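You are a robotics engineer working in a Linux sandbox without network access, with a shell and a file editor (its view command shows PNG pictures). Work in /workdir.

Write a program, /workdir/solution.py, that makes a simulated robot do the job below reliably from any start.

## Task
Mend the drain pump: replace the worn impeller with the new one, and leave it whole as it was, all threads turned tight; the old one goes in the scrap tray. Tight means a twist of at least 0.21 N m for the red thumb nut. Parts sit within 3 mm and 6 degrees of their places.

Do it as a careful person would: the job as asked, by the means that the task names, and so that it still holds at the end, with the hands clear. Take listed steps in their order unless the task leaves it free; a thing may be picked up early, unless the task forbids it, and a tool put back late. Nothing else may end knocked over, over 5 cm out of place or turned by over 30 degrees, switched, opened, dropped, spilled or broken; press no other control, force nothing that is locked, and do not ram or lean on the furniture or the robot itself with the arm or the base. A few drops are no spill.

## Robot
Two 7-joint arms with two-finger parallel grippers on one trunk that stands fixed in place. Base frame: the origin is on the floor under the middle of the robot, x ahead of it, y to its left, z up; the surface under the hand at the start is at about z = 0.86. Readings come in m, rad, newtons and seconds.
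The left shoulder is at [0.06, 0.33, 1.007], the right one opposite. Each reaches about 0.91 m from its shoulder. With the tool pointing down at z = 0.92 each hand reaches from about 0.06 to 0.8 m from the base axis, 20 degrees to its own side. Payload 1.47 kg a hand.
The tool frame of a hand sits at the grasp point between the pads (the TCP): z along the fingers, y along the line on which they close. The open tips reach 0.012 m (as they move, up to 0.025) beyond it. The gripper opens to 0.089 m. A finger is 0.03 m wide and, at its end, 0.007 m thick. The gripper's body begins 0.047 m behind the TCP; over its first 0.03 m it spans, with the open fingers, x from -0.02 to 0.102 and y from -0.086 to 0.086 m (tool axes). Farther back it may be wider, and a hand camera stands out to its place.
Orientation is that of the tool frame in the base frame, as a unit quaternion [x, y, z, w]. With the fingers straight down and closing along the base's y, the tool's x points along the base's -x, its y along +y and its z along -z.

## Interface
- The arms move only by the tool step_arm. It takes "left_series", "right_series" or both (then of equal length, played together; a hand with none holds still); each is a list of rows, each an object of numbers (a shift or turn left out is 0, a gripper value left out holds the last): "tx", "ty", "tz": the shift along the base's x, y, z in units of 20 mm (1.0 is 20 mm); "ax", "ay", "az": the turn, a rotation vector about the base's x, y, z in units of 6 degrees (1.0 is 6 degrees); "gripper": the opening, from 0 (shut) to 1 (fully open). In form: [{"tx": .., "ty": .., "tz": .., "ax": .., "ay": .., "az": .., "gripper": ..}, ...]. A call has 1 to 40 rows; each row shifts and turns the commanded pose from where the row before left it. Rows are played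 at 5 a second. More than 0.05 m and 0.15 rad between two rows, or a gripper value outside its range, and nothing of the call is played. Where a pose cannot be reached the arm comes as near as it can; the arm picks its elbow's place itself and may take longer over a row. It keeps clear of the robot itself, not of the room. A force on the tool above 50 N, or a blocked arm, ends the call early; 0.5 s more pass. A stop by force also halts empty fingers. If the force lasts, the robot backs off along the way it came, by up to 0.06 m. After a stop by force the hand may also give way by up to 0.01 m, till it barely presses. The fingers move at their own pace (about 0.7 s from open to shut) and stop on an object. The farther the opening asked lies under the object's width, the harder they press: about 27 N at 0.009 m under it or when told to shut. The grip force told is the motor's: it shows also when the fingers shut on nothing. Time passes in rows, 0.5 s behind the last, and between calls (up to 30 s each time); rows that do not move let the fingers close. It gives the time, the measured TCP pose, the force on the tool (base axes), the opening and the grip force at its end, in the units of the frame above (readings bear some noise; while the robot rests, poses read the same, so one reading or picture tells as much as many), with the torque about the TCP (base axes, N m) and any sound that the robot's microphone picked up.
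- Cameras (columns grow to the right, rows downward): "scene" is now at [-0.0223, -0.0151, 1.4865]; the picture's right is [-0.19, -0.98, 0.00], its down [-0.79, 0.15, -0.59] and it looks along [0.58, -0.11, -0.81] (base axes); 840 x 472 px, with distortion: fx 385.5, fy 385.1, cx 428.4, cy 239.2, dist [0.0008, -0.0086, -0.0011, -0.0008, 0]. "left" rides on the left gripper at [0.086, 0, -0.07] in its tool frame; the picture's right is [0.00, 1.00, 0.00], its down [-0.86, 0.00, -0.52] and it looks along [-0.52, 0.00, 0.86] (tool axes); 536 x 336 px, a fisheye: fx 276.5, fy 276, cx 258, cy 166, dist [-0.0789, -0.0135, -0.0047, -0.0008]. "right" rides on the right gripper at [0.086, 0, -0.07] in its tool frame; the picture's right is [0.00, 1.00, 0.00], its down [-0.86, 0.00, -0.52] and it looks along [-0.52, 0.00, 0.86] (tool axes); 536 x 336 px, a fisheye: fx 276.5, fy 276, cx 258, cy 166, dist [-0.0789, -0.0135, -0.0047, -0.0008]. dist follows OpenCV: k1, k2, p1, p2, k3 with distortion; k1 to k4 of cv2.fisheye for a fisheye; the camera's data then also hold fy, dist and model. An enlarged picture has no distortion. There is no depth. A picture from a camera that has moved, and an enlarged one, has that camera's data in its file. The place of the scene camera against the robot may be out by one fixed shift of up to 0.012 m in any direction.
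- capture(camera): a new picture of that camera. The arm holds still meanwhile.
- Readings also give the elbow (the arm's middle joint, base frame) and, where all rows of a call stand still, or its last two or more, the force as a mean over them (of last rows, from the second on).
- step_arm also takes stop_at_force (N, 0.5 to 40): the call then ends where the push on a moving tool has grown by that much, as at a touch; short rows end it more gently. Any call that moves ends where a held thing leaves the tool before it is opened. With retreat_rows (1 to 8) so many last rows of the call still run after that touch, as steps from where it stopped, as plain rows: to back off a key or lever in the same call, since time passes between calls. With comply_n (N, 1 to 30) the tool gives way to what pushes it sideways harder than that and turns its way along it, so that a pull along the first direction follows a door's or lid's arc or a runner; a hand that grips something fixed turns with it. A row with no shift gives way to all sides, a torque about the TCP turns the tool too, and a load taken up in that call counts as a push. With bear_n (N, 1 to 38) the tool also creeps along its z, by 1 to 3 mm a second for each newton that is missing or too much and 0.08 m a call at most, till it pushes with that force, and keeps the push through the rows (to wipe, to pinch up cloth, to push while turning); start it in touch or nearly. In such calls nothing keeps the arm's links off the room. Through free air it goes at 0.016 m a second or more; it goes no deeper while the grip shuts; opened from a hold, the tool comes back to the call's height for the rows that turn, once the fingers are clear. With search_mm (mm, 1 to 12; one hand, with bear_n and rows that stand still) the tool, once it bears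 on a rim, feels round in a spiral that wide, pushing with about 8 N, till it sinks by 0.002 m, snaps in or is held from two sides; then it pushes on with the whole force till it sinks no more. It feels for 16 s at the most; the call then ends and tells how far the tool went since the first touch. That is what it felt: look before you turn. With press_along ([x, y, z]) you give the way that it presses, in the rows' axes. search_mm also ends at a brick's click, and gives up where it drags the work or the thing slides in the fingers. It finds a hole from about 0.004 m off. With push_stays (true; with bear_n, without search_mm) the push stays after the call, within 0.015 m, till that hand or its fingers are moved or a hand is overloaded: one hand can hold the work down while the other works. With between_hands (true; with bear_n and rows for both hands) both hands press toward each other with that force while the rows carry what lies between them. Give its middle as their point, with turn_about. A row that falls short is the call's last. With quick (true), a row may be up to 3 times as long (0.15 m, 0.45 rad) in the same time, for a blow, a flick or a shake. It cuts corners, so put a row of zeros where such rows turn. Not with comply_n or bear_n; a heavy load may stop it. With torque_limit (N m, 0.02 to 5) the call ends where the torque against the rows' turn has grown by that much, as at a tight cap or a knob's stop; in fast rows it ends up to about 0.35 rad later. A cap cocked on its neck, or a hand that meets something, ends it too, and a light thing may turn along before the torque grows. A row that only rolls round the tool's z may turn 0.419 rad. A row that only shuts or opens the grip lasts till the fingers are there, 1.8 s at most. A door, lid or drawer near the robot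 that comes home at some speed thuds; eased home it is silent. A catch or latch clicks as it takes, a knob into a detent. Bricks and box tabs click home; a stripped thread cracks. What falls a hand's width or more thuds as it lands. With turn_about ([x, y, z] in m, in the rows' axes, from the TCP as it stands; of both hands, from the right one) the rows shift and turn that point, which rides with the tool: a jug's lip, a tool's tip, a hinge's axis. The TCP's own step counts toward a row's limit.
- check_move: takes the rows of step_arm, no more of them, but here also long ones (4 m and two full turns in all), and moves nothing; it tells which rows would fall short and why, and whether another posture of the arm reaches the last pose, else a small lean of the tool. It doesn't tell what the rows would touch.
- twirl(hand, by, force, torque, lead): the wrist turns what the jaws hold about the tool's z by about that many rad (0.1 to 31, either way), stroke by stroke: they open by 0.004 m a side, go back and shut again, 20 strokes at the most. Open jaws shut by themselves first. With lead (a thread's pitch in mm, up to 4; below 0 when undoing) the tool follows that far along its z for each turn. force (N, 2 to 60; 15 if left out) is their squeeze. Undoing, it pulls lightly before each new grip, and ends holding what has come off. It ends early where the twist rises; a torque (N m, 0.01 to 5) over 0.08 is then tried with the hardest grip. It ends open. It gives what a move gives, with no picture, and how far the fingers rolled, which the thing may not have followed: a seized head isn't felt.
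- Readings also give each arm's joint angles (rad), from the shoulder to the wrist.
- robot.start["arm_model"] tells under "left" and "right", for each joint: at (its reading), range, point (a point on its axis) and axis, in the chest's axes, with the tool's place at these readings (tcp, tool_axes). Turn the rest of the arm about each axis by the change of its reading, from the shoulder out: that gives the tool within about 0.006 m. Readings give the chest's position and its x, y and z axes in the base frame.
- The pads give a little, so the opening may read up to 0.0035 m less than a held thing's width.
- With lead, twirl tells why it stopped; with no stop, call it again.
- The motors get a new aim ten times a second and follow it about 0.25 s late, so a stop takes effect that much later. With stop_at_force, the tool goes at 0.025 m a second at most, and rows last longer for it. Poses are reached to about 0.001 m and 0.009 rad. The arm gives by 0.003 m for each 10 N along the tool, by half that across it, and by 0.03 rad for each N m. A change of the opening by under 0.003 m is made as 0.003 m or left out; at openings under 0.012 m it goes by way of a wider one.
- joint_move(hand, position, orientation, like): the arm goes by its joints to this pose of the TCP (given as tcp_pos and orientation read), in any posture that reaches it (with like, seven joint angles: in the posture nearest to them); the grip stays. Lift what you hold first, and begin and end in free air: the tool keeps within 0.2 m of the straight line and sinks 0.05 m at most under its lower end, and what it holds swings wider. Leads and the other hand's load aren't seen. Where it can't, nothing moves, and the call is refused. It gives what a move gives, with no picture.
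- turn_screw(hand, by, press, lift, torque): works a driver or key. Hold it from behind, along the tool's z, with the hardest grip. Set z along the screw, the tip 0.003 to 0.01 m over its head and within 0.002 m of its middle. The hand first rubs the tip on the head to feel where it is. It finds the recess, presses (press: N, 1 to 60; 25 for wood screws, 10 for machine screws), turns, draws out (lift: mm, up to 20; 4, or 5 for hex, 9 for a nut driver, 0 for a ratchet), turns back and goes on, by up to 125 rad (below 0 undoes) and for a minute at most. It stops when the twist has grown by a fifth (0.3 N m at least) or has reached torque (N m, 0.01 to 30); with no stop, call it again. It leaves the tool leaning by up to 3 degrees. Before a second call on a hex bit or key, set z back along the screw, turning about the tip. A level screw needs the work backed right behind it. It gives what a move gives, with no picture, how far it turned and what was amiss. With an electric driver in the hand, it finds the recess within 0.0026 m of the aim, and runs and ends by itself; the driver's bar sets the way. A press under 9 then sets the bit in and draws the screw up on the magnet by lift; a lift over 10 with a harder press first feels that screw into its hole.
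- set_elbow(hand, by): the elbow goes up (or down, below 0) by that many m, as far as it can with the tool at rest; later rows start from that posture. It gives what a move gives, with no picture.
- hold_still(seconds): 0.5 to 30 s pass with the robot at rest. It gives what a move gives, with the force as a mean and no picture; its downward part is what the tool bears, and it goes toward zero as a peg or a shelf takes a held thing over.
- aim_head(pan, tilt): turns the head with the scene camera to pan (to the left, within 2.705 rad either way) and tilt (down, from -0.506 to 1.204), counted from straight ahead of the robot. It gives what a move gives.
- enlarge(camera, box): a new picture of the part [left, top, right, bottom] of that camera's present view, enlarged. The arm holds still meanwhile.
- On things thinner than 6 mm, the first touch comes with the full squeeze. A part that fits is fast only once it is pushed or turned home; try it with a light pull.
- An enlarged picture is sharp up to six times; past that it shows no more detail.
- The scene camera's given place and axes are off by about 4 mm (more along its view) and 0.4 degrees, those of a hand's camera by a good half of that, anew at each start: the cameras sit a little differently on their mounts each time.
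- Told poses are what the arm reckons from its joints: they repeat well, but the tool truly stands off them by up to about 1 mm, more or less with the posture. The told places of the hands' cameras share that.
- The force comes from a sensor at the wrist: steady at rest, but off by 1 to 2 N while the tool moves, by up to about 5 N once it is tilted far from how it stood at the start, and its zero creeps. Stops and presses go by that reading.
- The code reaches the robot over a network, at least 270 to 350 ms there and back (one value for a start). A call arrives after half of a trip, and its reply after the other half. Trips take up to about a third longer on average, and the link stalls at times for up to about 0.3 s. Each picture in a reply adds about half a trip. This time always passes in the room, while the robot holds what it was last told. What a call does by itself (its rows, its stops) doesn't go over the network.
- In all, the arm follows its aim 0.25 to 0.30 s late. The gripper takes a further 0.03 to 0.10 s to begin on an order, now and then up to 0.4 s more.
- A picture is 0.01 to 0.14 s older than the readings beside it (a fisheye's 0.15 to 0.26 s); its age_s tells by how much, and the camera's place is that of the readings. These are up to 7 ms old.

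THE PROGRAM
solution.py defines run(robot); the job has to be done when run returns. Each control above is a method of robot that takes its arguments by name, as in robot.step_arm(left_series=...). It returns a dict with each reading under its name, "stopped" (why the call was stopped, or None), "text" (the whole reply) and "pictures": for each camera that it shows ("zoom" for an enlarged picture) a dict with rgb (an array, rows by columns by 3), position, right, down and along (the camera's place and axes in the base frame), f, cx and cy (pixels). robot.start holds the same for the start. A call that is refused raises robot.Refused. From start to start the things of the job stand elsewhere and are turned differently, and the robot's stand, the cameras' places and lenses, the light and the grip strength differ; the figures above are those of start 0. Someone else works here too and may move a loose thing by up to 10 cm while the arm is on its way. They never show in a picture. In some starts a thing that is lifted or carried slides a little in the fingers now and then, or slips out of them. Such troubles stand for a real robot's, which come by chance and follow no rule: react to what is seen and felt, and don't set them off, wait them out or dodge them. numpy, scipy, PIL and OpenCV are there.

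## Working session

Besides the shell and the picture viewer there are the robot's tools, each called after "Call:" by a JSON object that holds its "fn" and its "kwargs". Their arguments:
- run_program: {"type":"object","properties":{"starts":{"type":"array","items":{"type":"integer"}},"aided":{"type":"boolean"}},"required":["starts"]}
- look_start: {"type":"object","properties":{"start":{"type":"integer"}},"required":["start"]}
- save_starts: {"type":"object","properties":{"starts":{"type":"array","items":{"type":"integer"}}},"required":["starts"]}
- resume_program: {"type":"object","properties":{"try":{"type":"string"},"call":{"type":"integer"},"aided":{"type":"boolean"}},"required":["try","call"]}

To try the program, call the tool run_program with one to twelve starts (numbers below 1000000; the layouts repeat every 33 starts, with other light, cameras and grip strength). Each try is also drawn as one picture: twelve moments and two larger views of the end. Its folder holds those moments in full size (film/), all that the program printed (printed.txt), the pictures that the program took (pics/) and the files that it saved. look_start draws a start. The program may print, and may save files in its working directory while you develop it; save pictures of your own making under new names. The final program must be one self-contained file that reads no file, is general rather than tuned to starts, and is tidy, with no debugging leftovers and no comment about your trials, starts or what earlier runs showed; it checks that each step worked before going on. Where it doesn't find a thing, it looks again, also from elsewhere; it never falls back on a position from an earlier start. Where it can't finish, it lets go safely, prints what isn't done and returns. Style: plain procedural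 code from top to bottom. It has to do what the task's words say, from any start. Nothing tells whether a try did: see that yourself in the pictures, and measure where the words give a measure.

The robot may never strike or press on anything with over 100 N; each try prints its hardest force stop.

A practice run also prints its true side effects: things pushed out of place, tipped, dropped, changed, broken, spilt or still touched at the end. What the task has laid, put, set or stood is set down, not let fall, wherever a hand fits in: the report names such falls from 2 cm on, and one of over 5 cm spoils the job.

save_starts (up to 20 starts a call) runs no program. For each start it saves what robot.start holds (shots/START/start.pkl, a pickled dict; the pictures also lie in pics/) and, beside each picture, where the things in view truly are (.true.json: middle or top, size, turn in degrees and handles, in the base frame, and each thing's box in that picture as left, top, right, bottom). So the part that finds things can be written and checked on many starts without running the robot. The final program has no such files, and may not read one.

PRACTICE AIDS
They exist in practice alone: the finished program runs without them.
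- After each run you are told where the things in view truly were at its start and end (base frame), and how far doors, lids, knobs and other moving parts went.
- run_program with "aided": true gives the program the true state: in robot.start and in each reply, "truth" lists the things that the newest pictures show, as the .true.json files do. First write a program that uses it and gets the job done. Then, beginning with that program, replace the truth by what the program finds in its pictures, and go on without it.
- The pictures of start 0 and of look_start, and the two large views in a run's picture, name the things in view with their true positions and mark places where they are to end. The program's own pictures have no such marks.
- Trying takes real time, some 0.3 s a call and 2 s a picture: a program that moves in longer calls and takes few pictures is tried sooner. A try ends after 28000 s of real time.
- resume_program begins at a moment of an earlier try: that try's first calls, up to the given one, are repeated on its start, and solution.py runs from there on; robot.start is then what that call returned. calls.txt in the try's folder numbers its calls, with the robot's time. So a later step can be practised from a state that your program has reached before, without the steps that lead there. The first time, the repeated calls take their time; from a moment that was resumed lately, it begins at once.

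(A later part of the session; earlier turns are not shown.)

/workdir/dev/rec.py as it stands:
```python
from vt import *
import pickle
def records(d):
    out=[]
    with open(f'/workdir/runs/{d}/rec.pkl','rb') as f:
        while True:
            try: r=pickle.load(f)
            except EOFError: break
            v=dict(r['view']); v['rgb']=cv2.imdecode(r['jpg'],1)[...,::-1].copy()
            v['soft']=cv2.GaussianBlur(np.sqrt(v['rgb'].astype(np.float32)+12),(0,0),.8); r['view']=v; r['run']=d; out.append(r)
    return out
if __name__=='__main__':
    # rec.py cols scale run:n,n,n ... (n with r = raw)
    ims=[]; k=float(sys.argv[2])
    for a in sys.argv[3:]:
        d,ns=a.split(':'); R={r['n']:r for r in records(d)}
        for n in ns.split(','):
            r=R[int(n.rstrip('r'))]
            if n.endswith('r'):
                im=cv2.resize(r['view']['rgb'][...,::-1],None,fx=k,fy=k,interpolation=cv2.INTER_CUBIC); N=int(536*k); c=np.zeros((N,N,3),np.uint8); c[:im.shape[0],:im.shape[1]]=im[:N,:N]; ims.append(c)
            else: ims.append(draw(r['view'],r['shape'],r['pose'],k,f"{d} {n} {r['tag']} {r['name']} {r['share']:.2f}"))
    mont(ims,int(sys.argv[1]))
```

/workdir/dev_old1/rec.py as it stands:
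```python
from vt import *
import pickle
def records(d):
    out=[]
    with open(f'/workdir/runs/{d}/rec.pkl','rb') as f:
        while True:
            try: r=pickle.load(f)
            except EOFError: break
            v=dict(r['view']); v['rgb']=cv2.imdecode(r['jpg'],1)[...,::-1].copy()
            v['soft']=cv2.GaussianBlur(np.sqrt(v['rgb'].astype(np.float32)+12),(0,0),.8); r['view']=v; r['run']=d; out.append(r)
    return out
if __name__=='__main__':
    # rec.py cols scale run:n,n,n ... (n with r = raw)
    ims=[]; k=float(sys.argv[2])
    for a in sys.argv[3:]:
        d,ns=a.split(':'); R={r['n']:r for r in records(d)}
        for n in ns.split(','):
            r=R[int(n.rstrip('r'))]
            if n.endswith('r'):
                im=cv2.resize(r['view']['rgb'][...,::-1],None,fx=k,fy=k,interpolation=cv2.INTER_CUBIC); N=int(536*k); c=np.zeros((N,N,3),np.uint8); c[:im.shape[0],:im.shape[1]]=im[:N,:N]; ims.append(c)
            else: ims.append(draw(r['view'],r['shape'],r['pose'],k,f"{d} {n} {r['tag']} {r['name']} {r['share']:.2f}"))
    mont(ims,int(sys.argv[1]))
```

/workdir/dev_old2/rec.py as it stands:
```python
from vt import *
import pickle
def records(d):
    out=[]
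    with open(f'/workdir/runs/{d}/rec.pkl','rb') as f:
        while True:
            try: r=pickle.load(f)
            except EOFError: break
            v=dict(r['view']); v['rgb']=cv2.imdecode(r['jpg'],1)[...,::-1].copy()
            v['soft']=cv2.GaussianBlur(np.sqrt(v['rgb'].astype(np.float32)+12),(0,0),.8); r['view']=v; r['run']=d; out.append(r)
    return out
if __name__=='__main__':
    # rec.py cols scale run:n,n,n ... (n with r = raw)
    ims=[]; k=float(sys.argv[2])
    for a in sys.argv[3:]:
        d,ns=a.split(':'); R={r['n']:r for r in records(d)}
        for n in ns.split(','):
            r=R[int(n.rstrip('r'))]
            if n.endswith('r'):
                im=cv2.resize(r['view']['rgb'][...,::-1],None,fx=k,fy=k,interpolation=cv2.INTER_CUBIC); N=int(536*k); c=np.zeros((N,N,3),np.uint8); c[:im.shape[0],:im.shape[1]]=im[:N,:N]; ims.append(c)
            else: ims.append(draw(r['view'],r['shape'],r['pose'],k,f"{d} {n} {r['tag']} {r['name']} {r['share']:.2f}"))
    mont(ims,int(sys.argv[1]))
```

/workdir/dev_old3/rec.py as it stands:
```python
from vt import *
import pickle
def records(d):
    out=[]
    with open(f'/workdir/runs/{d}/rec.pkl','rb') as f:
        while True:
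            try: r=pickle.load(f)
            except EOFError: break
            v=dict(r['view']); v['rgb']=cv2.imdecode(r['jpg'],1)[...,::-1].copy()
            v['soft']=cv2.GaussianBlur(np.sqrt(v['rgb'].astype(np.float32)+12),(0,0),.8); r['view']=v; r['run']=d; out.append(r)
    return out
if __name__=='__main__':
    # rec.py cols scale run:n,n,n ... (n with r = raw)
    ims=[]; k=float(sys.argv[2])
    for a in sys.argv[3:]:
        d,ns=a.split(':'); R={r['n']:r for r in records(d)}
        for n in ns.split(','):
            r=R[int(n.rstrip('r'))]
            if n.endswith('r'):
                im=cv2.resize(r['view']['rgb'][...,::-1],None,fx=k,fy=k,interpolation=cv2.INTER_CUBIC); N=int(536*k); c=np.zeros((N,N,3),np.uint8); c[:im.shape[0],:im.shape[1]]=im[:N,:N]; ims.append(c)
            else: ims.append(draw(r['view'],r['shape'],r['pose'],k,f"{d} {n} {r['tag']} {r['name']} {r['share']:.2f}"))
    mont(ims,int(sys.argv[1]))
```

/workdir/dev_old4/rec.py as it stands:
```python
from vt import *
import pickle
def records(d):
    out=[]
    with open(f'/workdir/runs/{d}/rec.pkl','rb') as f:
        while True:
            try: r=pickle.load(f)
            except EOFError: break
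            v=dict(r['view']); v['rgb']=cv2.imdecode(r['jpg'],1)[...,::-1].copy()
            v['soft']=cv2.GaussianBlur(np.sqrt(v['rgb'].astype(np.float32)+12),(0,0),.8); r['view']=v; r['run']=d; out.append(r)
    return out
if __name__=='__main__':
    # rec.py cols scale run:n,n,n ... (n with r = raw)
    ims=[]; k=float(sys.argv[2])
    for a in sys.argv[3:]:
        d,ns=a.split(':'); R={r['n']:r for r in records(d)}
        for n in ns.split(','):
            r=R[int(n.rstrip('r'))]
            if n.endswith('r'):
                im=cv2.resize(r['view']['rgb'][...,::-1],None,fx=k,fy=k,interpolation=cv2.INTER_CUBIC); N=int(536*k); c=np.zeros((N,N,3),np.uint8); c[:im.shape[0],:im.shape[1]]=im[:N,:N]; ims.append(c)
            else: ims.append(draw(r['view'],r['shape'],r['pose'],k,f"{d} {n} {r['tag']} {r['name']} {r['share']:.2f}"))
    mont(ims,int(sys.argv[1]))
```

```bash
cd /workdir; cat dev/build.py; cat dev/debug.py; cat tmp/t7.py; cat dev/sm.py
```

```text
"""build.py [final] [stop=N] [state=path]"""
import sys, re, glob, pickle, zlib, base64
args = dict(a.split('=') if '=' in a else (a, 1) for a in sys.argv[1:])
src = ''.join(open(f).read() for f in sorted(glob.glob('/workdir/dev/p[0-9]_*.py')))
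lines = src.split('\n')
if 'final' in args:
    lines = [l.replace('#F ', '') for l in lines if not l.endswith('#D')]
    out = '\n'.join(lines)
else:
    out = '\n'.join(l for l in lines if not l.strip().startswith('#F ')) + open('/workdir/dev/debug.py').read()
    out += f"\nSTOP_AFTER = {args.get('stop', 99)}\nSTATE = None\n"
    if 'state' in args:
        raw = open(args['state'], 'rb').read()
        print('resume at call', pickle.loads(raw)['calls'])
        out += f"import zlib, base64\nSTATE = zlib.decompress(base64.b64decode({base64.b64encode(zlib.compress(raw))!r}))\n"
    if 'extra' in args:
        out += open(args['extra']).read()
open('/workdir/solution.py', 'w').write(out)
compile(out, 'solution.py', 'exec'); print(len(out.split('\n')), 'lines')


import pickle, os, time, traceback, copy
DBG = dict(n=0, calls=0, truth=[], rec=[])
def log(*a):
    with open('log.txt', 'a') as f: print(*a, file=f)
class Proxy:
    def __init__(s, r): s.r = r; s.Refused = r.Refused; s.start = r.start
    def __getattr__(s, k):
        def call(**kw):
            DBG['calls'] += 1
            out = getattr(s.r, k)(**kw)
            if out.get('pictures'): DBG['truth'] = out.get('truth', [])
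            DBG['time'] = out.get('time', DBG.get('time'))
            return out
        return call
def debug_begin(robot):
    p = Proxy(robot); DBG['t0'] = time.time()
    if STATE:
        st = pickle.loads(STATE); job = st['job']; job['robot'] = p; DBG['from'] = st['step']; DBG['calls'] = st['calls']
        for c in job['camera'].values(): c['lens']['rgb'] = np.zeros((336, 536, 3), np.uint8)
        return p, job
    return p, None
def debug_step(job, number, title):
    if number < DBG.get('from', 0) or number > STOP_AFTER: return True
    log(f"===== step {number} {title} calls={DBG['calls']} t={DBG.get('time')} wall={time.time() - DBG['t0']:.0f}")
    j = {k: v for k, v in job.items() if k not in ('robot', 'view', 'survey')}
    j['now'] = {k: v for k, v in job['now'].items() if k not in ('pictures', 'truth', 'text', 'arm_model')}
    j['camera'] = {h: dict(c, lens={k: v for k, v in c['lens'].items() if k not in ('rgb', 'soft')}) for h, c in job['camera'].items()}
    for k in ('bare', 'tall', 'clutter'):
        if k in j: j[k] = j[k].astype(np.float16)
    pickle.dump(dict(job=j, step=number, calls=DBG['calls']), open(f'state{number}.pkl', 'wb'))
def debug_trouble(job, title, trouble):
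    DBG['troubles'] = DBG.get('troubles', 0) + 1
    log('!!!!! TROUBLE', title, trouble, [f'{f.name}:{f.lineno}' for f in traceback.extract_tb(trouble.__traceback__)][1:])
def debug_end(job):
    log(f"===== end calls={DBG['calls']} t={DBG.get('time')} wall={time.time() - DBG['t0']:.0f}")
def trace(job, hand, n, options):
    r = job['now']; T = tool_pose(job, hand)
    log(f"  [{DBG['calls']}] t={r['time']:.0f} {hand[0]} n={n} p={np.round(T[:3,3]*1000,1).tolist()} yaw={math.degrees(yaw_of(T)):.1f} e={np.round((T[:3,3]-job['aim'][hand][:3,3])*1000,1).tolist()} F={r[hand+'_contact_force']} T={r[hand+'_ft_torque']} g={r[hand+'_finger_gap']*1000:.1f} {options or ''} {(r['stopped'] or '')[:60]}")
TRUE = {'pump': 'drain pump motor', 'cover': 'pump cover', 'first nut': 'red thumb nut', 'second nut': 'red thumb nut', 'strainer': 'lint strainer', 'tray': 'scrap tray'}
def record(job, tag, name, view, shape, pose, share):
    DBG['n'] += 1; txt = ''
    part = PARTS[name]
    c = apply(pose, [0, -0.0105 * (name == 'cover'), part['height'] / 2])
    ts = [t for t in DBG['truth'] if t['name'] == TRUE.get(name, name)]
    t = min(ts, key=lambda t: np.linalg.norm(t['centre'] - c), default=None)
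    if t: txt = f"err={np.round((c - t['centre']) * 1000, 1).tolist()} dyaw={math.degrees(wrap(yaw_of(pose) - math.radians(t['yaw']), part['period'] or 6.283)):.1f} truetilt={t.get('tilt')}"
    log(f"  <{DBG['n']}> {tag} {name} share={share:.2f} at={np.round(pose[:3,3]*1000,1).tolist()} yaw={math.degrees(yaw_of(pose)):.1f} tilt={math.degrees(tilt_of(pose)):.1f} {txt}")
    v = {k: x for k, x in view.items() if k not in ('rgb', 'soft')}
    jpg = cv2.imencode('.jpg', view['rgb'][..., ::-1], [cv2.IMWRITE_JPEG_QUALITY, 97])[1]
    with open('rec.pkl', 'ab') as f:
        pickle.dump(dict(n=DBG['n'], tag=tag, name=name, view=v, jpg=jpg, shape=shape, pose=pose, share=share, truth=DBG['truth'], fitted=dict(job['fitted']), held=job['held']), f)
import sys; sys.path.insert(0,'/workdir/dev')
from rec import *
for d in sys.argv[1:]:
    R=records(d); out=[]; last=None
    for r in R:
        if r['tag']=='glance' and r['name']=='pump': last=r
        if r['tag']=='inspect' and 'new impeller' in r['fitted'] and 'cover' in r['fitted']:
            v=dict(last['view']); p=last['pose']; p=upright(p[:2,3],TABLE,yaw_of(p))
            bl=[(raised(NUT,0.127+h,PARTS[n]['seat'][0]),p) for n,h in r['fitted'].items() if n in NUTS]
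            v['blockers']=v['blockers']+bl
            c=p@frame([0,0,.078]); q,s=fit_pose([v],COVER,c,c@frame([0,0,.048]),[.001,.001,.002,.005,.03,.01])
            e=apply(np.linalg.inv(c)@q,[[-STUD,0,0.0486],[STUD,0,0.0486]])[:,2]*1000-48.6
            t=[t for t in r['truth'] if t['name']=='pump cover']
            out.append(f"{r['name'][:1]}:{e[0]:.1f},{e[1]:.1f}" + (f"({t[0]['centre'][2]*1000-976:.0f}/{t[0].get('tilt')})" if t else ''))
    print(d,' '.join(out))
"""sm.py run-prefix : short summary of each try"""
import sys, glob, re
for d in sorted(glob.glob(f'/workdir/runs/{sys.argv[1]}*')):
    try: L = open(d + '/log.txt').read().split('\n')
    except FileNotFoundError: continue
    out = []; low = {}
    for l in L:
        if l.startswith('====='):
            m = re.search(r'step (\d+)', l); out.append(f"|{m.group(1) if m else 'end ' + l.split('t=')[1]}")
        elif l.startswith('!!!!!'): out.append('\n   !' + l[14:].split(' [')[0] + ' @' + l.split(' [')[1].split(',')[-1].strip(" ']") + '\n')
        elif l.startswith('lowered'): out.append('L' + l.split()[-1])
        elif l.startswith('searched'): out.append('s' + l.split()[-1])
        elif l.startswith('DROP'): out.append(l)
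        elif l.startswith('rubbed'): out.append('r' + l.split()[-1])
        elif l.startswith('height'):
            if abs(float(l.split()[-1])) > 1: out.append('h' + l.split()[-1])
        elif l.startswith('wring'):
            out.append('w' + l.split()[-1])
        elif l.startswith('spots'):
            if float(l.split()[1]) < .015: out.append('m' + l.split()[1])
        elif l.startswith('bare'):
            a = l.split()
            if float(a[1]) < float(a[3]): out.append('B' + a[1])
        elif '> slid' in l: out.append('SLID<' + re.search(r'<(\d+)>', l).group(1) + '>')
        elif 'share=' in l:
            s = float(re.search(r'share=([\d.]+)', l).group(1))
            if s < 0.62 or 'fallen' in l: out.append(f"{l.split()[1]}<{re.search(r'<([0-9]+)>', l).group(1)}>{s}")
    print(d.split('/')[-1], ' '.join(out))
```

```bash
cd /workdir; cat dev/p1_geo.py dev/p2_models.py dev/p5_motion.py
```

```text
import math

import cv2
import numpy as np
from scipy import ndimage
from scipy.optimize import least_squares
from scipy.spatial.transform import Rotation

TABLE = 0.86
TALL = TABLE + 0.27      # how high unknown large things are taken to stand
TRAVEL = TABLE + 0.23    # the TCP's height for crossing the worktop
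HIGH = TABLE + 0.34      # the TCP's height for passing over tall things
SHOULDER = {'left': np.array([0.06, 0.33, 1.007]), 'right': np.array([0.06, -0.33, 1.007])}
ASIDE = {'left': (0.28, 0.5), 'right': (0.28, -0.52)}
PITCH = 0.001
THREAD = 0.006           # how far over its seat a nut leaves the thread
TIGHT = 0.21             # the twist, in N m, that a nut has to bear
LEAN = 0.22              # how far the tool may lean to make up for a part that sits aslant in it
SEATED = 0.0025          # the height over its seat up to which a part counts as in its place
GOOD_FIT = 0.55          # the share of a shape's edges that a picture has to show
SURE_FIT = 0.75          # the share at which there is no need to look further
CELL = 0.004
GRID = np.stack(np.meshgrid(np.arange(0.1, 0.9, CELL), np.arange(-0.7, 0.7, CELL), [TABLE], indexing='ij'), -1)[:, :, 0]


# ---------------------------------------------------------------- geometry

def frame(position, turn=(0, 0, 0)):
    """A 4 x 4 pose from a position and a rotation vector."""
    pose = np.eye(4)
    pose[:3, :3] = Rotation.from_rotvec(turn).as_matrix()
    pose[:3, 3] = position
    return pose


def upright(xy, z, yaw=0.0):
    return frame([xy[0], xy[1], z], [0, 0, yaw])


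def apply(pose, points):
    return np.asarray(points, float) @ pose[:3, :3].T + pose[:3, 3]


def wrap(angle, period=2 * math.pi):
    return (angle + period / 2) % period - period / 2


def heading(angle):
    return np.array([math.cos(angle), math.sin(angle)])


def yaw_of(pose):
    return math.atan2(pose[1, 0], pose[0, 0])


def tilt_of(pose):
    return math.acos(min(1.0, abs(pose[2, 2])))


def turned_to(pose, yaw):
    """A pose turned about its own z till it has this yaw."""
    return pose @ upright([0, 0], 0, yaw - yaw_of(pose))


def project(view, points):
    """Pixels of base-frame points in a picture."""
    local = (np.asarray(points, float) - view['pose'][:3, 3]) @ view['pose'][:3, :3]
    x, y, z = local[..., 0], local[..., 1], np.maximum(local[..., 2], 1e-3)
    k = view.get('dist')
    if view.get('model') == 'fisheye':
        r = np.hypot(x, y) + 1e-12
        t = np.arctan2(r, local[..., 2])
        scale = t * (1 + k[0] * t ** 2 + k[1] * t ** 4 + k[2] * t ** 6 + k[3] * t ** 8) / r
    elif k is not None:
        r2 = np.minimum((x * x + y * y) / (z * z), 2.5)
        scale = (1 + k[0] * r2 + k[1] * r2 ** 2) / z
    else:
        scale = 1 / z
    return np.stack([view['f'] * x * scale + view['cx'],
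                     view.get('fy', view['f']) * y * scale + view['cy']], -1)


def sample(image, pixels):
    pixels = np.asarray(pixels, np.float32)
    flat = pixels.reshape(-1, 2)
    spare = -len(flat) % 1024
    grid = np.concatenate([flat, np.zeros((spare, 2), np.float32)]).reshape(-1, 1024, 2)
    values = cv2.remap(image, grid, None, cv2.INTER_LINEAR, borderMode=cv2.BORDER_REPLICATE)
    return values.reshape(-1, *image.shape[2:])[:len(flat)].reshape(*pixels.shape[:-1], *image.shape[2:])


def in_picture(view, pixels, margin=3):
    rows, columns = view['rgb'].shape[:2]
    return ((pixels > margin) & (pixels < [columns - margin, rows - margin])).all(-1)


def make_view(picture):
    """A picture with its camera's pose and a smoothed copy that lifts the shadows."""
    view = dict(picture)
    axes = np.array([picture['right'], picture['down'], picture['along']], float).T
    view['pose'] = frame(picture['position'], Rotation.from_matrix(axes).as_rotvec())
    view['told'] = view['pose']
    view['soft'] = cv2.GaussianBlur(np.sqrt(picture['rgb'].astype(np.float32) + 12), (0, 0), 0.8)
    view['blockers'] = []
    return view


# ---------------------------------------------------------------- shapes of the parts
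# A shape is a list of upright convex prisms. Figures are in mm, from the middle of its foot.
# The cover's spout and the motor's plug are drawn on both sides, so that a half turn changes nothing.

def circle(radius, x=0.0):
    angles = np.linspace(0, 2 * math.pi, max(16, int(3 * radius)), endpoint=False)
    return np.stack([x + radius * np.cos(angles), radius * np.sin(angles)], 1)


def polygon(corners, spacing=3.0):
    corners = np.array(corners, float)
    pieces = []
    for a, b in zip(corners, np.roll(corners, -1, 0)):
        count = max(1, round(np.linalg.norm(b - a) / spacing))
        pieces.append(a + np.outer(np.arange(count) / count, b - a))
    return np.concatenate(pieces)


def mirrored(quarter):
    """The outline that has these corners in each of its four quarters."""
    half = list(quarter) + [(-x, y) for x, y in reversed(quarter)]
    return polygon(half + [(-x, -y) for x, y in half])


def box(x0, x1, y0, y1):
    return np.array([(x1, y0), (x1, y1), (x0, y1), (x0, y0)], float)


def prism(outline, low, top, edges, solid=True):
    return dict(outline=outline / 1000, low=low / 1000, top=top / 1000, edges=edges, solid=solid)


def rim(outline, z, edges='near far'):
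    return prism(outline, z, z, edges, False)


def raised(shape, z, x=0.0):
    return [dict(p, outline=p['outline'] + [x, 0], low=p['low'] + z, top=p['top'] + z) for p in shape]


def vane(angle):
    c, s = heading(angle)
    return polygon(box(9, 25, -1, 1), 2.0) @ np.array([[c, s], [-s, c]])


def fingers(gap):
    """The two fingers in the tool frame, a little oversize."""
    shape = []
    for side in (1, -1):
        for thick, low, top in ((9, -25, 26), (17, -25, 12), (45, -60, -12)):
            near, far = side * (gap * 500 - 0.8), side * (gap * 500 + thick)
            shape.append(prism(box(-16, 16, min(near, far), max(near, far)), low, top, ''))
    return shape


def ring(radius, z, x=0.0):
    return [(x + radius * math.cos(a), radius * math.sin(a), z) for a in np.arange(8) * math.pi / 4 + 0.3]


STUD = 0.053
FLANGE = mirrored([(63.9, 9.9), (32.2, 35.2), (25, 39.3), (17, 40.9)])
NUT = [prism(circle(13.93), 5.85, 14.9, 'far foot'), rim(circle(13.24), 16, 'near'), rim(circle(3), 16)]
COVER = [prism(circle(38.7), 0, 44, 'foot'), prism(box(-11, 11, -61, 61), 12, 34, ''), prism(FLANGE, 44, 48.6, 'near far'),
         rim(circle(3.95, 53), 48.6), rim(circle(3.95, -53), 48.6),
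         prism(circle(12.5), 48.6, 76, ''), rim(circle(13), 76), rim(circle(10.25), 76)]
STRAINER = [prism(circle(33.4), 0, 6, 'foot'), prism(circle(31.1), 6, 31.8, 'near far'),
            prism(circle(8.05), 31.8, 44.5, 'sides'), rim(circle(6.5), 46)]
IMPELLER = [prism(circle(27.1), 0, 3, 'near far foot'), prism(circle(6.95), 3, 24.5, 'far'), rim(circle(5.5), 26, 'near')]
VANES = [rim(vane(k * math.pi / 3), 10) for k in range(6)]
MOTOR = [prism(mirrored([(79.9, 54.9)]), 0, 6, 'near far'), prism(box(-22, 22, -48, 48), 5, 45, ''),
         prism(FLANGE, 64, 68.4, 'near far'), rim(circle(38.6), 77.8), rim(circle(33.85), 77.8), rim(circle(2), 85),
         prism(circle(2.95, 53), 70, 147, 'sides'), rim(circle(2, 53), 148),
         prism(circle(2.95, -53), 70, 147, 'sides'), rim(circle(2, -53), 148)]
TRAY = [rim(mirrored([(60, 42), (57.5, 47.5), (52, 50)]), 12)]

# period: the turn after which a part looks the same, 0 if it is round. hold: the TCP's height over its foot.
# seat: its foot's place in the pump. entry: the height over the seat at which it is clear of the pump.
NUT_FACTS = dict(shape=NUT, colour='red', probes=ring(8, 15), period=0, radius=0.014, height=0.016,
                 hold=0.027, width=0.028, opening=0.038, entry=0.022, side=math.pi / 2)
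IMPELLER_FACTS = dict(shape=IMPELLER, probes=ring(20, 4), period=0, radius=0.027, height=0.026,
                      hold=0.037, width=0.014, opening=0.032, entry=0.016, seat=(0, 0, 0.07),
                      side=0.75 * math.pi)
PARTS = {
    'first nut': dict(NUT_FACTS, seat=(-STUD, 0, 0.127)),
    'second nut': dict(NUT_FACTS, seat=(STUD, 0, 0.127)),
    'cover': dict(shape=COVER, colour='grey', probes=ring(30, 49), period=math.pi, radius=0.065, height=0.076,
                  hold=0.077, width=0.026, opening=0.044, entry=0.027, seat=(0, 0, 0.078), side=math.pi / 2),
    'strainer': dict(shape=STRAINER, colour='yellow', probes=ring(22, 34), period=0, radius=0.034, height=0.046,
                     hold=0.06, width=0.016, opening=0.032, entry=0.027, seat=(0, 0, 0.07), side=0.75 * math.pi),
    'worn impeller': dict(IMPELLER_FACTS, colour='tan'),
    'new impeller': dict(IMPELLER_FACTS, colour='grey', shape=IMPELLER + VANES, period=math.pi / 3),
    'tray': dict(shape=TRAY, colour='red', period=math.pi, radius=0.075, height=0.012,
                 probes=[(x, y, 6) for x in (-48, -24, 0, 24, 48) for y in (-38, -12, 12, 38)]),
    'pump': dict(shape=MOTOR, colour='grey', period=math.pi, radius=0.07, height=0.148,
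                 probes=[(x, y, 70) for x in (-42, 42) for y in (-20, 0, 20)] + [(x, y, 6) for x in (-65, 65) for y in (-40, 40)]),
}
NUTS = ('first nut', 'second nut')


# ---------------------------------------------------------------- moving the arms

def tool_pose(job, hand):
    now = job['now']
    return frame(now[hand + '_tcp_pos'], Rotation.from_quat(now[hand + '_orientation']).as_rotvec())


def force(job, hand):
    return np.array(job['now'][hand + '_contact_force'], float)


def gap(job, hand):
    return job['now'][hand + '_finger_gap']


def pointing_down(xy, z, yaw):
    """The tool with its fingers straight down and its camera on the side that yaw names."""
    return upright(xy, z, yaw) @ np.diag([1.0, -1, -1, 1])


def lifted(pose, height):
    return frame([0, 0, height]) @ pose


def over(pose, z, yaw=None, back=0.0):
    """The tool pointing down over a pose, at its yaw or another, drawn back from the camera's side."""
    yaw = yaw_of(pose) if yaw is None else yaw
    return pointing_down(pose[:2, 3] - back * heading(yaw), z, yaw)


def bearing(hand, xy):
    return math.atan2(xy[1] - SHOULDER[hand][1], xy[0] - SHOULDER[hand][0])


def twist(hand, pose):
    """How far the wrist is rolled from its middle at this pose of the tool."""
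    return wrap(yaw_of(pose) - bearing(hand, pose[:2, 3]))


def spare_reach(hand, xy, z):
    """How far within its reach the tool is when it points down there; xy may be an array of places."""
    out = np.linalg.norm(np.asarray(xy) - SHOULDER[hand][:2], axis=-1)
    return np.minimum(0.628 - np.hypot(out - 0.076, z + 0.247 - SHOULDER[hand][2]), out - 0.2)


def reaches(hand, xy, z):
    return spare_reach(hand, xy, z) > 0


def drawn_in(hand, pose):
    """A pose of the tool, drawn toward the shoulder if it is out of reach."""
    shifts = -np.arange(0, 0.2, 0.005)[:, None] * heading(bearing(hand, pose[:2, 3]))
    return upright(shifts[reaches(hand, pose[:2, 3] + shifts, pose[2, 3]).argmax()], 0) @ pose


def row(shift=(0, 0, 0), turn=(0, 0, 0)):
    values = np.append(np.array(shift) / 0.02, np.degrees(turn) / 6)
    return dict(zip(('tx', 'ty', 'tz', 'ax', 'ay', 'az'), map(float, values)))


def rows_between(hand, start, end, stride):
    """Rows from one pose to another that turn the wrist the way round it can go."""
    spin = twist(hand, end) - twist(hand, start) + bearing(hand, end[:2, 3]) - bearing(hand, start[:2, 3])
    lean = Rotation.from_matrix(end[:3, :3] @ (upright([0, 0], 0, spin) @ start)[:3, :3].T).as_rotvec()
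    shift = end[:3, 3] - start[:3, 3]
    count = max(1, math.ceil(np.linalg.norm(shift) / stride), math.ceil((abs(spin) + np.linalg.norm(lean)) / 0.145))
    turns = [Rotation.from_rotvec(lean * k / count) * Rotation.from_rotvec([0, 0, spin * k / count])
             for k in range(count + 1)]
    return [row(shift / count, (after * before.inv()).as_rotvec()) for before, after in zip(turns, turns[1:])]


def play(job, hand, rows, **options):
    """Plays rows and keeps track of the commanded pose. Returns why they were stopped, if they were."""
    for first in range(0, len(rows), 40):
        job['now'] = job['robot'].step_arm(**{hand + '_series': rows[first:first + 40]}, **options)
        if job['now']['stopped']:
            break
    aim = job['aim'][hand].copy()
    for r in rows:
        aim[:3, :3] = Rotation.from_rotvec(np.radians([6 * r['ax'], 6 * r['ay'], 6 * r['az']])).as_matrix() @ aim[:3, :3]
        aim[:3, 3] += [0.02 * r['tx'], 0.02 * r['ty'], 0.02 * r['tz']]
    gave_way = job['now']['stopped'] or set(options) & {'bear_n', 'comply_n', 'torque_limit'}
    job['aim'][hand] = tool_pose(job, hand) if gave_way else aim
    trace(job, hand, len(rows), options)  #D
    return job['now']['stopped']


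def fingers_to(opening):
    return dict(row(), gripper=opening / 0.089)


def allow_for_sag(job, hand):
    """Draws the commanded pose, as it is noted, toward the measured one: the next move makes up for the rest."""
    aim, now = job['aim'][hand], tool_pose(job, hand)
    miss = np.linalg.inv(aim) @ now
    job['aim'][hand] = aim @ frame(0.6 * miss[:3, 3], 0.5 * Rotation.from_matrix(miss[:3, :3]).as_rotvec())


def move(job, hand, *poses, stride=0.04, opening=None, **options):
    rows = []
    for start, end in zip((job['aim'][hand],) + poses, poses):
        rows += rows_between(hand, start, end, stride)
    if opening is not None:
        rows[0]['gripper'] = opening / 0.089
    stopped = play(job, hand, rows, **options)
    allow_for_sag(job, hand)
    return stopped


def held_at(job):
    return tool_pose(job, job['held']['hand']) @ job['held']['grip']


def lose(job, name, at):
    """Notes that a part has to be looked for, round the pose where it was last known."""
    job['held'] = None
    job['at'][name] = upright(at[:2, 3], TABLE, yaw_of(at))
    job['fitted'].pop(name, None)
    job['lost'].add(name)


def check_hold(job):
    if job['held'] and not holds(job, job['held']['hand'], job['held']['name']):
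        name = job['held']['name']
        lose(job, name, held_at(job))
        raise RuntimeError(f'the {name} slipped out of the fingers')


def holds(job, hand, name):
    return abs(gap(job, hand) - PARTS[name]['width'] + 0.0005) < 0.004


def go(job, hand, *poses, **options):
    """A move through free air that has to arrive, as near as the arm reaches."""
    poses = [drawn_in(hand, pose) for pose in poses]
    for _ in range(3):
        stopped = move(job, hand, *poses, **options)
        check_hold(job)
        miss = np.linalg.norm(tool_pose(job, hand)[:3, 3] - poses[-1][:3, 3])
        if stopped or not 0.003 < miss < 0.02:
            break
        poses = poses[-1:]
    if miss > 0.005:
        job['aim'][hand] = tool_pose(job, hand)
        raise RuntimeError(f'the {hand} hand did not get where it should')


def travel(job, hand, pose, **options):
    """Up to a safe height, across, and down to a pose; a long way down it feels for what may have come to stand there."""
    way = [job['aim'][hand], pose]
    if np.linalg.norm(way[0][:2, 3] - pose[:2, 3]) > 0.02 or abs(wrap(yaw_of(way[0]) - yaw_of(pose))) > 0.2:
        height = carry_height(job['held']['name']) if job['held'] else TRAVEL
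        way[1:1] = [lifted(p, height - p[2, 3]) for p in way if p[2, 3] < height - 0.002]
    options['stride'] = 0.03 if job['held'] else 0.04
    depth = min(way[-2][2, 3], TRAVEL - 0.04) - pose[2, 3]
    if depth > 0.03:
        go(job, hand, *way[1:-1], lifted(pose, depth), **options)
        go(job, hand, pose, stride=0.005, stop_at_force=8)
    else:
        go(job, hand, *way[1:], **options)


def settle(job, hand, pose, tolerance=0.0006):
    """Trims the command till the tool is measured at the pose, unless it bears on something."""
    for _ in range(4):
        miss = (pose - tool_pose(job, hand))[:3, 3]
        if max(np.linalg.norm(miss[:2]), abs(miss[2]) / 2) < tolerance or np.linalg.norm(force(job, hand)) > 7:
            return
        move(job, hand, pose)


def stand_aside(job, hand):
    """Takes an empty hand up and out of the way, along the worktop's front."""
    if job['working'] == hand:
        aim = job['aim'][hand]
        aim = lifted(aim, max(0, TRAVEL - aim[2, 3]))
        go(job, hand, aim, doorway(hand, aim[:2, 3]))
        job['working'] = None
    go(job, hand, pointing_down(ASIDE[hand], HIGH + 0.05, bearing(hand, ASIDE[hand])))


def doorway(hand, xy):
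    """Where a hand passes between its place aside and its work at xy, clear of all that stands tall."""
    place = [0.27, np.clip(xy[1], SHOULDER[hand][1] - 0.43, SHOULDER[hand][1] + 0.43)]
    return pointing_down(place, HIGH, bearing(hand, place))


def use(job, hand, xy):
    """Makes this hand the one over the worktop, near xy."""
    if job['working'] != hand:
        if job['working']:
            stand_aside(job, job['working'])
        go(job, hand, doorway(hand, xy))
        job['working'] = hand
```

```bash
cd /workdir; cat dev/p7_look.py; sed -n '/def free_arc/,/^def [a-z_]*(job, hand, start/p' dev/p6_space.py | head -40
```

```text
# ---------------------------------------------------------------- looking

def seat_of(job, name, height=0.0):
    return job['at']['pump'] @ frame(np.add(PARTS[name]['seat'], [0, 0, height]))


def pump_part(job, without=None):
    """How the pump looks with the parts that are now in it."""
    fitted = {name: height for name, height in job['fitted'].items() if name != without}
    shape = list(MOTOR)
    for name, height in fitted.items():
        x, _, z = PARTS[name]['seat']
        if 'cover' not in job['fitted'] or name == 'cover' or name in NUTS:
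            shape += raised(IMPELLER if 'impeller' in name else PARTS[name]['shape'], z + height, x)
    part = dict(PARTS['pump'], shape=shape)
    if all(name in fitted for name in NUTS):
        part.update(colour='red', probes=ring(8, 142, -1000 * STUD) + ring(8, 142, 1000 * STUD))
    return part


def part_of(job, name):
    return pump_part(job) if name == 'pump' else PARTS[name]


def hand_view(job, hand, point=None, size=None):
    """A picture from a hand's camera: enlarged round a point, or else whole."""
    robot, camera = job['robot'], job['camera'][hand]
    if point is None:
        view = make_view(robot.capture(camera=hand)['pictures'][hand])
    else:
        lens = dict(camera['lens'], pose=tool_pose(job, hand) @ camera['mount'])
        middle = project(lens, point)
        half = min(167, lens['f'] * size / 2 / np.linalg.norm(point - lens['pose'][:3, 3]))
        left, top = np.clip(middle - half, 0, np.array(lens['rgb'].shape[1::-1]) - 2 * half)
        corners = [int(left), int(top), int(left + 2 * half), int(top + 2 * half)]
        view = make_view(robot.enlarge(camera=hand, box=corners)['pictures']['zoom'])
    view['tool'] = view['told'] @ np.linalg.inv(camera['mount'])
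    view['pose'] = moved(view['told'], camera['error'])
    view['blockers'] = [(fingers(gap(job, hand)), view['tool'])]
    if job['held']:
        view['blockers'].append((PARTS[job['held']['name']]['shape'], view['tool'] @ job['held']['grip']))
    return view


def scene_view(job):
    view = make_view(job['robot'].capture(camera='scene')['pictures']['scene'])
    view['pose'] = frame(job['scene shift']) @ view['told']
    return view


def support(view, name, pose):
    """The height that a part stands at: on the worktop, or on the floor of the dish or the tray."""
    around = apply(pose, np.array(ring(1000 * PARTS[name]['radius'] + 7, 0)) / 1000)
    pixels = project(view, around)
    coloured = sample(colour_mask(view, 'red') + colour_mask(view, 'blue'), pixels).mean() > 0.45
    return TABLE + 0.004 * (coloured and name not in ('pump', 'tray'))


def other_parts(job, name):
    """Where the parts stand that might be taken for this one."""
    places = [job['at'][other] for other in loose_things(job) if other not in (name, 'tray') and name != 'tray']
    places += [seat_of(job, other) for other in NUTS if name in NUTS and other in job['fitted']]
    return [place[:2, 3] for place in places]


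def glance(job, hand, name, radius=0.025):
    """Looks from where the hand is for a thing near its known place, and notes its pose if it is there."""
    part, guess = part_of(job, name), job['at'][name]
    middle = [0, 0, 0.7 * part['height']]
    view = hand_view(job, hand, apply(guess, middle), 2 * part['radius'] + 1.5 * radius + 0.01)
    swing = 0.15 if name in ('pump', 'cover') else math.pi
    sag = 0.001 if job['camera'][hand]['error'].any() else 0.004
    pose, share = search(view, part, guess, radius, swing, 0.0015 if radius < 0.03 else 0.002, sag, other_parts(job, name))
    if share > 0.4 and abs(support(view, name, pose) - guess[2, 3]) > 0.003:
        guess = upright(pose[:2, 3], support(view, name, pose), yaw_of(pose))
        pose, share = search(view, part, guess, 0.006, swing, 0.0015, sag)
    if name == 'pump' and share < GOOD_FIT:  # a part may sit askew on the motor
        motor = dict(part, shape=MOTOR + [dict(p, edges='') for p in part['shape'][len(MOTOR):]])
        pose, share = search(view, motor, guess, radius, swing, 0.0015, sag)
        share -= 0.2
        log('DROP motor alone', round(share, 2))  #D
    record(job, 'glance', name, view, part['shape'], pose, share)  #D
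    if share < GOOD_FIT:
        return False
    job['at'][name] = frame((apply(pose, middle) - apply(guess, middle)) * [1, 1, 0]) @ turned_to(guess, yaw_of(pose))
    job['view'] = view
    return True


def scan(job, view, name, middle, radius, step):
    """Searches a wide picture for a thing. Returns its likeliest pose and the share that fits."""
    unknown = upright(middle, TABLE + 0.004 * ('impeller' in name), bearing('right', middle) - math.pi / 2)
    part, guess = part_of(job, name), job['at'].get(name, unknown).copy()
    guess[:2, 3] = middle
    pose, share = search(view, part, guess, radius, math.pi, step, 0.002, other_parts(job, name))
    record(job, 'scan', name, view, part['shape'], pose, share)  #D
    guess[:3, 3] = *pose[:2, 3], guess[2, 3] if name == 'pump' else support(view, name, pose)
    return turned_to(guess, yaw_of(pose)), share


def viewpoint_near(job, hand, xy, turn, back, z):
    """A pose for looking at a place that is in reach and clear of tall things, if there is one."""
    home = bearing(hand, xy)
    places = xy - back * heading(home + turn) - np.arange(0, 0.3, 0.02)[:, None] * heading(home)
    places = places[reaches(hand, places, z) & (on_map(job['tall'], places) > 0.06)]
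    return pointing_down(places[0], z, home + turn) if len(places) else None


def hunt(job, hand, name):
    """Finds a thing that is not where it was: from several sides with the hand's camera, then with the head's."""
    middle, fits = job['at'][name][:2, 3], []
    use(job, hand, middle)
    for turn, back in ((0, 0.03), (2.0, 0.03), (-2.0, 0.03), (1.0, -0.08), (-1.0, -0.08)):
        pose = viewpoint_near(job, hand, middle, turn, back, TRAVEL + 0.05)
        if pose is not None and best_of(fits)[1] < SURE_FIT:
            travel(job, hand, pose)
            fits.append(scan(job, hand_view(job, hand, np.append(middle, TABLE + 0.02), 0.45), name, middle, 0.2, 0.003))
    if not job['held'] and best_of(fits)[1] < SURE_FIT:
        stand_aside(job, hand)
        fits.append(scan(job, scene_view(job), name, (0.5, 0), 0.45, 0.004))
    pose, share = best_of(fits)
    if share < GOOD_FIT:
        raise RuntimeError(f'the {name} is not to be found')
    job['at'][name] = pose


def find_fallen(job, hand, name, middle, radius, heights):
    """Looks from three sides for a part that may lie aslant, and notes its pose if it is there."""
    part, views = PARTS[name], []
    use(job, hand, middle)
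    for turn in (-1.4, 0, 1.4):
        pose = viewpoint_near(job, hand, middle, turn, 0.02, TRAVEL + 0.015)
        if pose is not None:
            travel(job, hand, pose, opening=0.07)
            views.append(hand_view(job, hand, np.append(middle, np.mean(heights) + part['height'] / 2), 2 * (radius + part['radius'])))
            views[-1]['blockers'].append((pump_part(job)['shape'], job['at']['pump']))
    if 'impeller' in name:
        part = dict(part, shape=IMPELLER, period=0)
    turns = np.linspace(-0.3, 0.3, 7) if part['period'] else [0]
    guesses = [upright(middle, z, yaw_of(job['at'][name]) + turn) for z in heights for turn in turns]
    pose, share = search_aslant(views, part, guesses, radius, other_parts(job, name))
    for view in views: record(job, 'fallen', name, view, part['shape'], pose, share)  #D
    if share > GOOD_FIT:
        job['at'][name] = pose
    return share > GOOD_FIT


def survey(job):
    """Finds the pump, the tray and the new impeller with the head's camera, and maps the worktop."""
    fits = {'pump': [], 'tray': [], 'new impeller': []}
    for pan, tilt in (job['head'], (-0.3, 0.85), (0.3, 0.85), (0, 0.85)):
        job['robot'].aim_head(pan=pan, tilt=tilt)
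        view = scene_view(job)
        for name in fits:
            fits[name].append(scan(job, view, name, (0.5, 0), 0.42, 0.004))
        if all(best_of(found)[1] > SURE_FIT - 0.08 for found in fits.values()):
            break
    for name in fits:
        pose, share = best_of(fits[name])
        if share < GOOD_FIT:
            raise RuntimeError(f'the {name} is not to be found')
        job['at'][name] = pose
    map_worktop(job, view)
    return view


def calibrate(job):
    """Measures how the right hand's camera sits, from views of the whole pump."""
    hand = 'right'
    for _ in range(3):
        use(job, hand, job['at']['pump'][:2, 3])
        views = []
        for turn, back in ((0, 0.03), (-1.9, 0.0), (-0.9, 0.04), (0.9, 0.0), (1.9, 0.03)):
            middle = job['at']['pump'][:2, 3]
            yaw = bearing(hand, middle) + turn
            travel(job, hand, pointing_down(middle - back * heading(yaw), TRAVEL, yaw), opening=0.06)
            if turn:
                views.append(hand_view(job, hand, apply(job['at']['pump'], [0, 0, 0.11]), 0.17))
            elif glance(job, hand, 'pump', 0.045):
                views.append(job['view'])
            else:
                hunt(job, hand, 'pump')
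                break
        else:
            error, pose, share = fit_mount(views, pump_part(job)['shape'], job['at']['pump'])
            log('mount', np.round(error * 1000, 2), np.round(pose[:3, 3], 4), np.round(pose[:2, 2], 4), share)  #D
            for view in views: record(job, 'mount', 'pump', view, pump_part(job)['shape'], pose, share)  #D
            if share > 0.65:
                job['camera'][hand]['error'], job['at']['pump'] = error, pose
                log('pump yaw', round(math.degrees(yaw_of(job['at']['pump']))), [t['yaw'] for t in DBG['truth'] if 'motor' in t['name']])  #D
                return
    raise RuntimeError('the pump could not be measured')


def find(job, hand, name, viewpoint, opening=None):
    """Takes the hand to the pose that viewpoint gives for a thing, and finds the thing's exact pose from there."""
    for _ in range(4):
        before = job['at'][name]
        if hand_for(job, name, hand) != hand and not reaches(hand, before[:2, 3], TRAVEL - 0.015):
            raise RuntimeError(f'the {name} is out of reach of the {hand} hand')
        use(job, hand, before[:2, 3])
        travel(job, hand, viewpoint(), opening=opening)
        if not glance(job, hand, name):
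            hunt(job, hand, name)
        elif np.linalg.norm(job['at'][name][:2, 3] - before[:2, 3]) < 0.02:
            return
    raise RuntimeError(f'the {name} is not where it seems to be')


def inspect(job, name):
    """Looks at a part in the pump, from other sides if need be. Returns its height over its seat, if it is seen."""
    part = PARTS[name]
    for turn in (0, -1.0, 1.0):
        find(job, 'right', 'pump', lambda: over(seat_of(job, name), TRAVEL - 0.015, yaw_of(job['at']['pump']) + part['side'] + turn, 0.01),
             part['opening'])
        view = dict(job['view'], blockers=job['view']['blockers'] + [(pump_part(job, name)['shape'], job['at']['pump'])])
        shape = IMPELLER if 'impeller' in name else part['shape']
        poses = [seat_of(job, name, height) for height in np.arange(0, part['entry'], 0.003)]
        pose, share = best_of(fit_pose([view], shape, p, p, [0.0003, 0.0003, 0.002, 0.005, 0.005, 0.005]) for p in poses)
        record(job, 'inspect', name, view, shape, pose, share)  #D
        if share > 0.6:
            height = (np.linalg.inv(seat_of(job, name)) @ pose)[2, 3]
            log('height', name, round(height * 1000, 1))  #D
            if abs(height - job['fitted'][name]) > 0.0015:
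                job['fitted'][name] = max(0.0, height)
            return height
    return None


def view_worktop(job, hand, cells):
    """Of some cells, those where the hand's camera shows wood, and those where it shows something unknown."""
    view = hand_view(job, hand)
    seen = in_picture(view, project(view, GRID[cells]))
    known = [(PARTS[name]['shape'], job['at'][name]) for name in loose_things(job)]
    for shape, pose in view['blockers'] + known + [(pump_part(job)['shape'], job['at']['pump'])]:
        seen &= ~hidden(GRID[cells], view['pose'][:3, 3], shape, pose)
    wood, covered = np.zeros((2,) + cells.shape, bool)
    wood[cells] = seen & wood_colour(view, GRID[cells])[0]
    covered[cells] = seen & ~wood[cells]
    return wood, covered


def look_behind_pump(job):
    """Adds to the map the bare worktop that the pump hides from the head."""
    middle = job['at']['pump'][:2, 3]
    travel(job, 'right', pointing_down(middle, TRAVEL + 0.03, 1.2))
    wood = view_worktop(job, 'right', cells_within(middle, 0.25))[0]
    job['bare'] = distances_from((job['bare'] == 0) & ~(wood & job['behind the pump']))


def is_bare(job, hand, xy, radius):
    """Whether the hand's camera shows bare worktop round xy. What it shows instead goes on the map."""
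    covered = view_worktop(job, hand, cells_within(xy, 0.13))[1]
    room = distances_from(ndimage.binary_opening(covered, np.ones((5, 5))))
    log('bare', round(float(on_map(room, xy)), 3), round(float(on_map(job['bare'], xy)), 3), radius)  #D
    if on_map(room, xy) > radius - 0.005:
        return True
    job['bare'] = np.minimum(job['bare'], room)
    return False


def measure_hold(job):
    """Measures how the held part sits in the fingers, in which it may have turned or slid."""
    held = job['held']
    part, hand = PARTS[held['name']], held['hand']
    view = hand_view(job, hand, apply(held_at(job), [0, 0, 0.5 * part['height']]), 2 * part['radius'] + 0.035)
    view['blockers'] = view['blockers'][:1]
    pads, before = view['tool'] @ frame([0, 0, 0.018]), view['tool'] @ held['grip']
    turned = [before @ upright([0, 0], 0, 0.075 * k) for k in (sorted(range(-7, 8), key=abs) if part['period'] else [0])]
    spin = 0.04 if part['period'] else 1e-5
    firm, loose = [0.002, 0.002, 0.0005, 0.003, 0.003, spin], [0.003, 0.002, 0.003, 0.01, 0.1, spin]
    pose, share = best_of(fit_pose([view], part['shape'], frame(x * pads[:3, 0]) @ p, pads, firm, (0.003, 0.002, 0.001, 0.0006))
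                          for p in turned for x in (0, -0.003, 0.003))
    record(job, 'hold', held['name'], view, part['shape'], pose, share)  #D
    fits = [fit_pose([view], part['shape'], pose, pads, loose)]
    if fits[0][1] < 0.75:
        poses = [pads @ frame([0, 0, 0], [0, pitch, 0]) @ np.linalg.inv(pads) @ p
                 for pitch in np.linspace(-0.45, 0.45, 19) for p in turned]
        shifts = np.array([[x, 0, z] for x in np.arange(-8, 9) for z in np.arange(-4, 23)]) / 1000 @ pads[:3, :3].T
        fits += [fit_pose([view], part['shape'], p, pads, loose) for p in likely_poses(view, part, poses, shifts, 0.0015)]
    slid, slid_share = best_of(fits)
    if slid_share > share + 0.04:
        pose, share = slid, slid_share
        record(job, 'slid', held['name'], view, part['shape'], slid, slid_share)  #D
    if share > 0.45:
        held['grip'] = np.linalg.inv(view['tool']) @ pose
def free_arc(job, name):
    """The widest range of yaws through which the right hand can roll at a nut."""
    seat = seat_of(job, name)[:3, 3]
    yaws = bearing('right', seat) + np.linspace(-2.3, 2.3, 47)
    room = clearance(job, seat[:2], seat[2] + PARTS[name]['hold'], yaws, PARTS[name]['opening'])
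    labels = ndimage.label(room > min(0.012, np.median(room) - 1e-4))[0]
    arc = yaws[labels == np.bincount(labels[labels > 0]).argmax()]
    if len(arc) < 6 or np.median(room) < -0.005:
        raise RuntimeError('there is no room to turn the nut')
    return arc[0], arc[-1]


def carry_height(name):
    """The TCP's height at which a part in the hand clears the studs."""
    return max(TRAVEL, TABLE + 0.17 + PARTS[name]['hold'])


def footprint(name):
    """The radius of bare worktop that a part and the fingers round it need."""
    return min(max(PARTS[name]['radius'], 0.028), 0.05)


def hand_for(job, name, wanted='right'):
    """The wanted hand, if it reaches a thing, or else the one that comes nearer."""
    xy = job['at'][name][:2, 3]
    return wanted if reaches(wanted, xy, TRAVEL + 0.01) else max(SHOULDER, key=lambda hand: spare_reach(hand, xy, TRAVEL))


def room_for(job, name, places):
    """At each place, how much room a part and the gripper would have. Some parts have to suit both hands."""
    part = PARTS[name]
    room = np.minimum(on_map(job['bare'], places) - footprint(name), on_map(job['tall'], places) - part['radius'] - 0.005)
    for middle, radius, top in obstacles(job):
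        own = max(footprint(name), part['radius'] * (top > TABLE + 0.013))
        room = np.minimum(room, np.linalg.norm(places - middle, axis=1) - radius - own)
    for hand in SHOULDER if 'impeller' in name or job['working'] == 'left' else ['right']:
        yaws = bearing(hand, job['at']['pump'][:2, 3]) + np.linspace(-1.6, 1.6, 9)
        room = np.minimum(room, clearance(job, places, TABLE + part['hold'], yaws, part['opening']).max(1) + 0.004)
        room = np.minimum(room, spare_reach(hand, places, carry_height(name) + 0.005))
        room = np.minimum(room, arm_room(job, hand, places, TABLE + part['hold']))
```

```bash
cd /workdir; python tmp/t7.py $(ls runs | grep ^031 | grep -v 224) 2>&1 | cut -c1-400
```

```text
031_start198 c:1.9,-0.9(1/1) f:-0.7,0.6(1/1) s:-0.7,-0.2(0/0) s:-0.9,-0.4(0/0) f:-0.7,-1.0(0/0) s:-0.3,-0.0(0/0) f:-0.5,-0.9(0/0) f:-0.4,-0.7(0/0) s:-0.7,-0.5(0/0)
031_start200 c:-0.0,0.0(0/0) f:-0.1,-0.1(0/0) f:-0.1,1.0(0/1) s:-0.3,-0.2(0/0) s:-0.1,0.1(0/0) f:-0.0,-0.2(0/0) s:-0.1,-0.0(0/0) f:-0.0,-0.3(0/0) f:-0.1,-0.3(0/0) s:0.0,0.1(0/0)
031_start202 c:-0.1,0.4(0/0) f:0.1,0.6(0/0) f:0.0,0.5(0/0) f:-0.0,0.4(0/0) f:0.3,1.9(0/1) s:-0.3,0.3(0/0) s:-0.2,0.3(0/0) f:0.3,0.5(0/0) s:-0.3,0.1(0/0) f:0.3,0.6(0/0) f:0.2,0.7(0/0) s:-0.1,0.3(0/0)
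031_start206 c:-0.0,0.2(0/0) f:-0.4,-0.1(0/0) s:-0.5,-0.3(0/0) s:-0.2,-0.0(0/0) f:-0.2,-0.1(0/0) s:-0.5,-0.2(0/0) f:-0.3,-0.2(0/0) f:-0.3,-0.1(0/0) s:-0.7,-0.4(0/0)
031_start210 c:-0.7,-0.5(0/0) f:-0.3,1.5(0/1) s:-0.6,-0.1(0/0) s:-0.6,-0.1(0/0) f:-0.5,-0.4(0/0) s:-0.8,-0.4(0/0) f:-0.3,-0.2(0/0) f:-0.2,-0.0(0/0) s:-0.6,-0.1(0/0)
031_start212 c:1.8,-0.3(1/1) f:1.8,-0.6(1/1) f:-0.3,1.3(0/1) s:-0.7,0.1(0/0) s:-0.7,0.2(0/0) f:-0.1,-0.1(0/0) s:-0.8,-0.1(0/0) f:-0.4,-0.5(0/0) f:-0.1,-0.1(0/0) s:-0.8,-0.2(0/0)
031_start216 c:-0.5,2.2(1/1) f:-0.9,3.9(1/2) s:-1.1,1.8(1/1) s:-0.9,1.9(1/1) f:-0.5,2.3(1/1) s:-1.1,1.6(1/1) f:-0.6,1.9(1/1) f:0.2,2.9(1/1) s:-1.0,1.8(1/1)
031_start218 c:-0.2,0.0(0/0) f:-0.1,0.2(0/0) f:-0.3,0.2(0/0) s:0.2,0.0(0/0) s:0.2,-0.0(0/0) f:-0.4,-0.1(0/0) s:-0.2,-0.3(0/0) f:-0.5,-0.2(0/0) f:-0.3,0.0(0/0) s:-0.0,-0.1(0/0)
031_start221 c:0.1,0.4(0/0) f:-0.0,3.2(1/2) s:-0.1,2.1(1/1) s:-0.1,2.2(1/1) f:0.3,2.8(1/1) s:0.1,2.2(1/1) f:-0.0,2.4(1/1) f:0.0,2.6(1/1) s:-0.3,2.0(1/1)
031_start223 c:-0.1,0.1(0/0) f:-0.4,-0.3(0/0) f:0.2,0.3(0/0) f:-0.5,1.2(1/1) s:-0.0,0.2(0/0) s:-0.0,0.2(0/0) f:-0.0,-0.3(0/0) s:0.1,0.1(0/0) f:0.1,-0.3(0/0) f:-0.1,-0.4(0/0) s:0.1,0.0(0/0)
031_start225 c:-0.1,0.3(0/0) f:0.1,0.7(0/0) s:-0.3,0.4(0/0) s:-0.2,0.1(0/0) s:-0.2,0.1(0/0) f:0.1,0.3(0/0) s:-0.1,0.1(0/0) f:0.0,0.4(0/0) f:0.1,0.5(0/0) s:0.1,0.4(0/0)
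```

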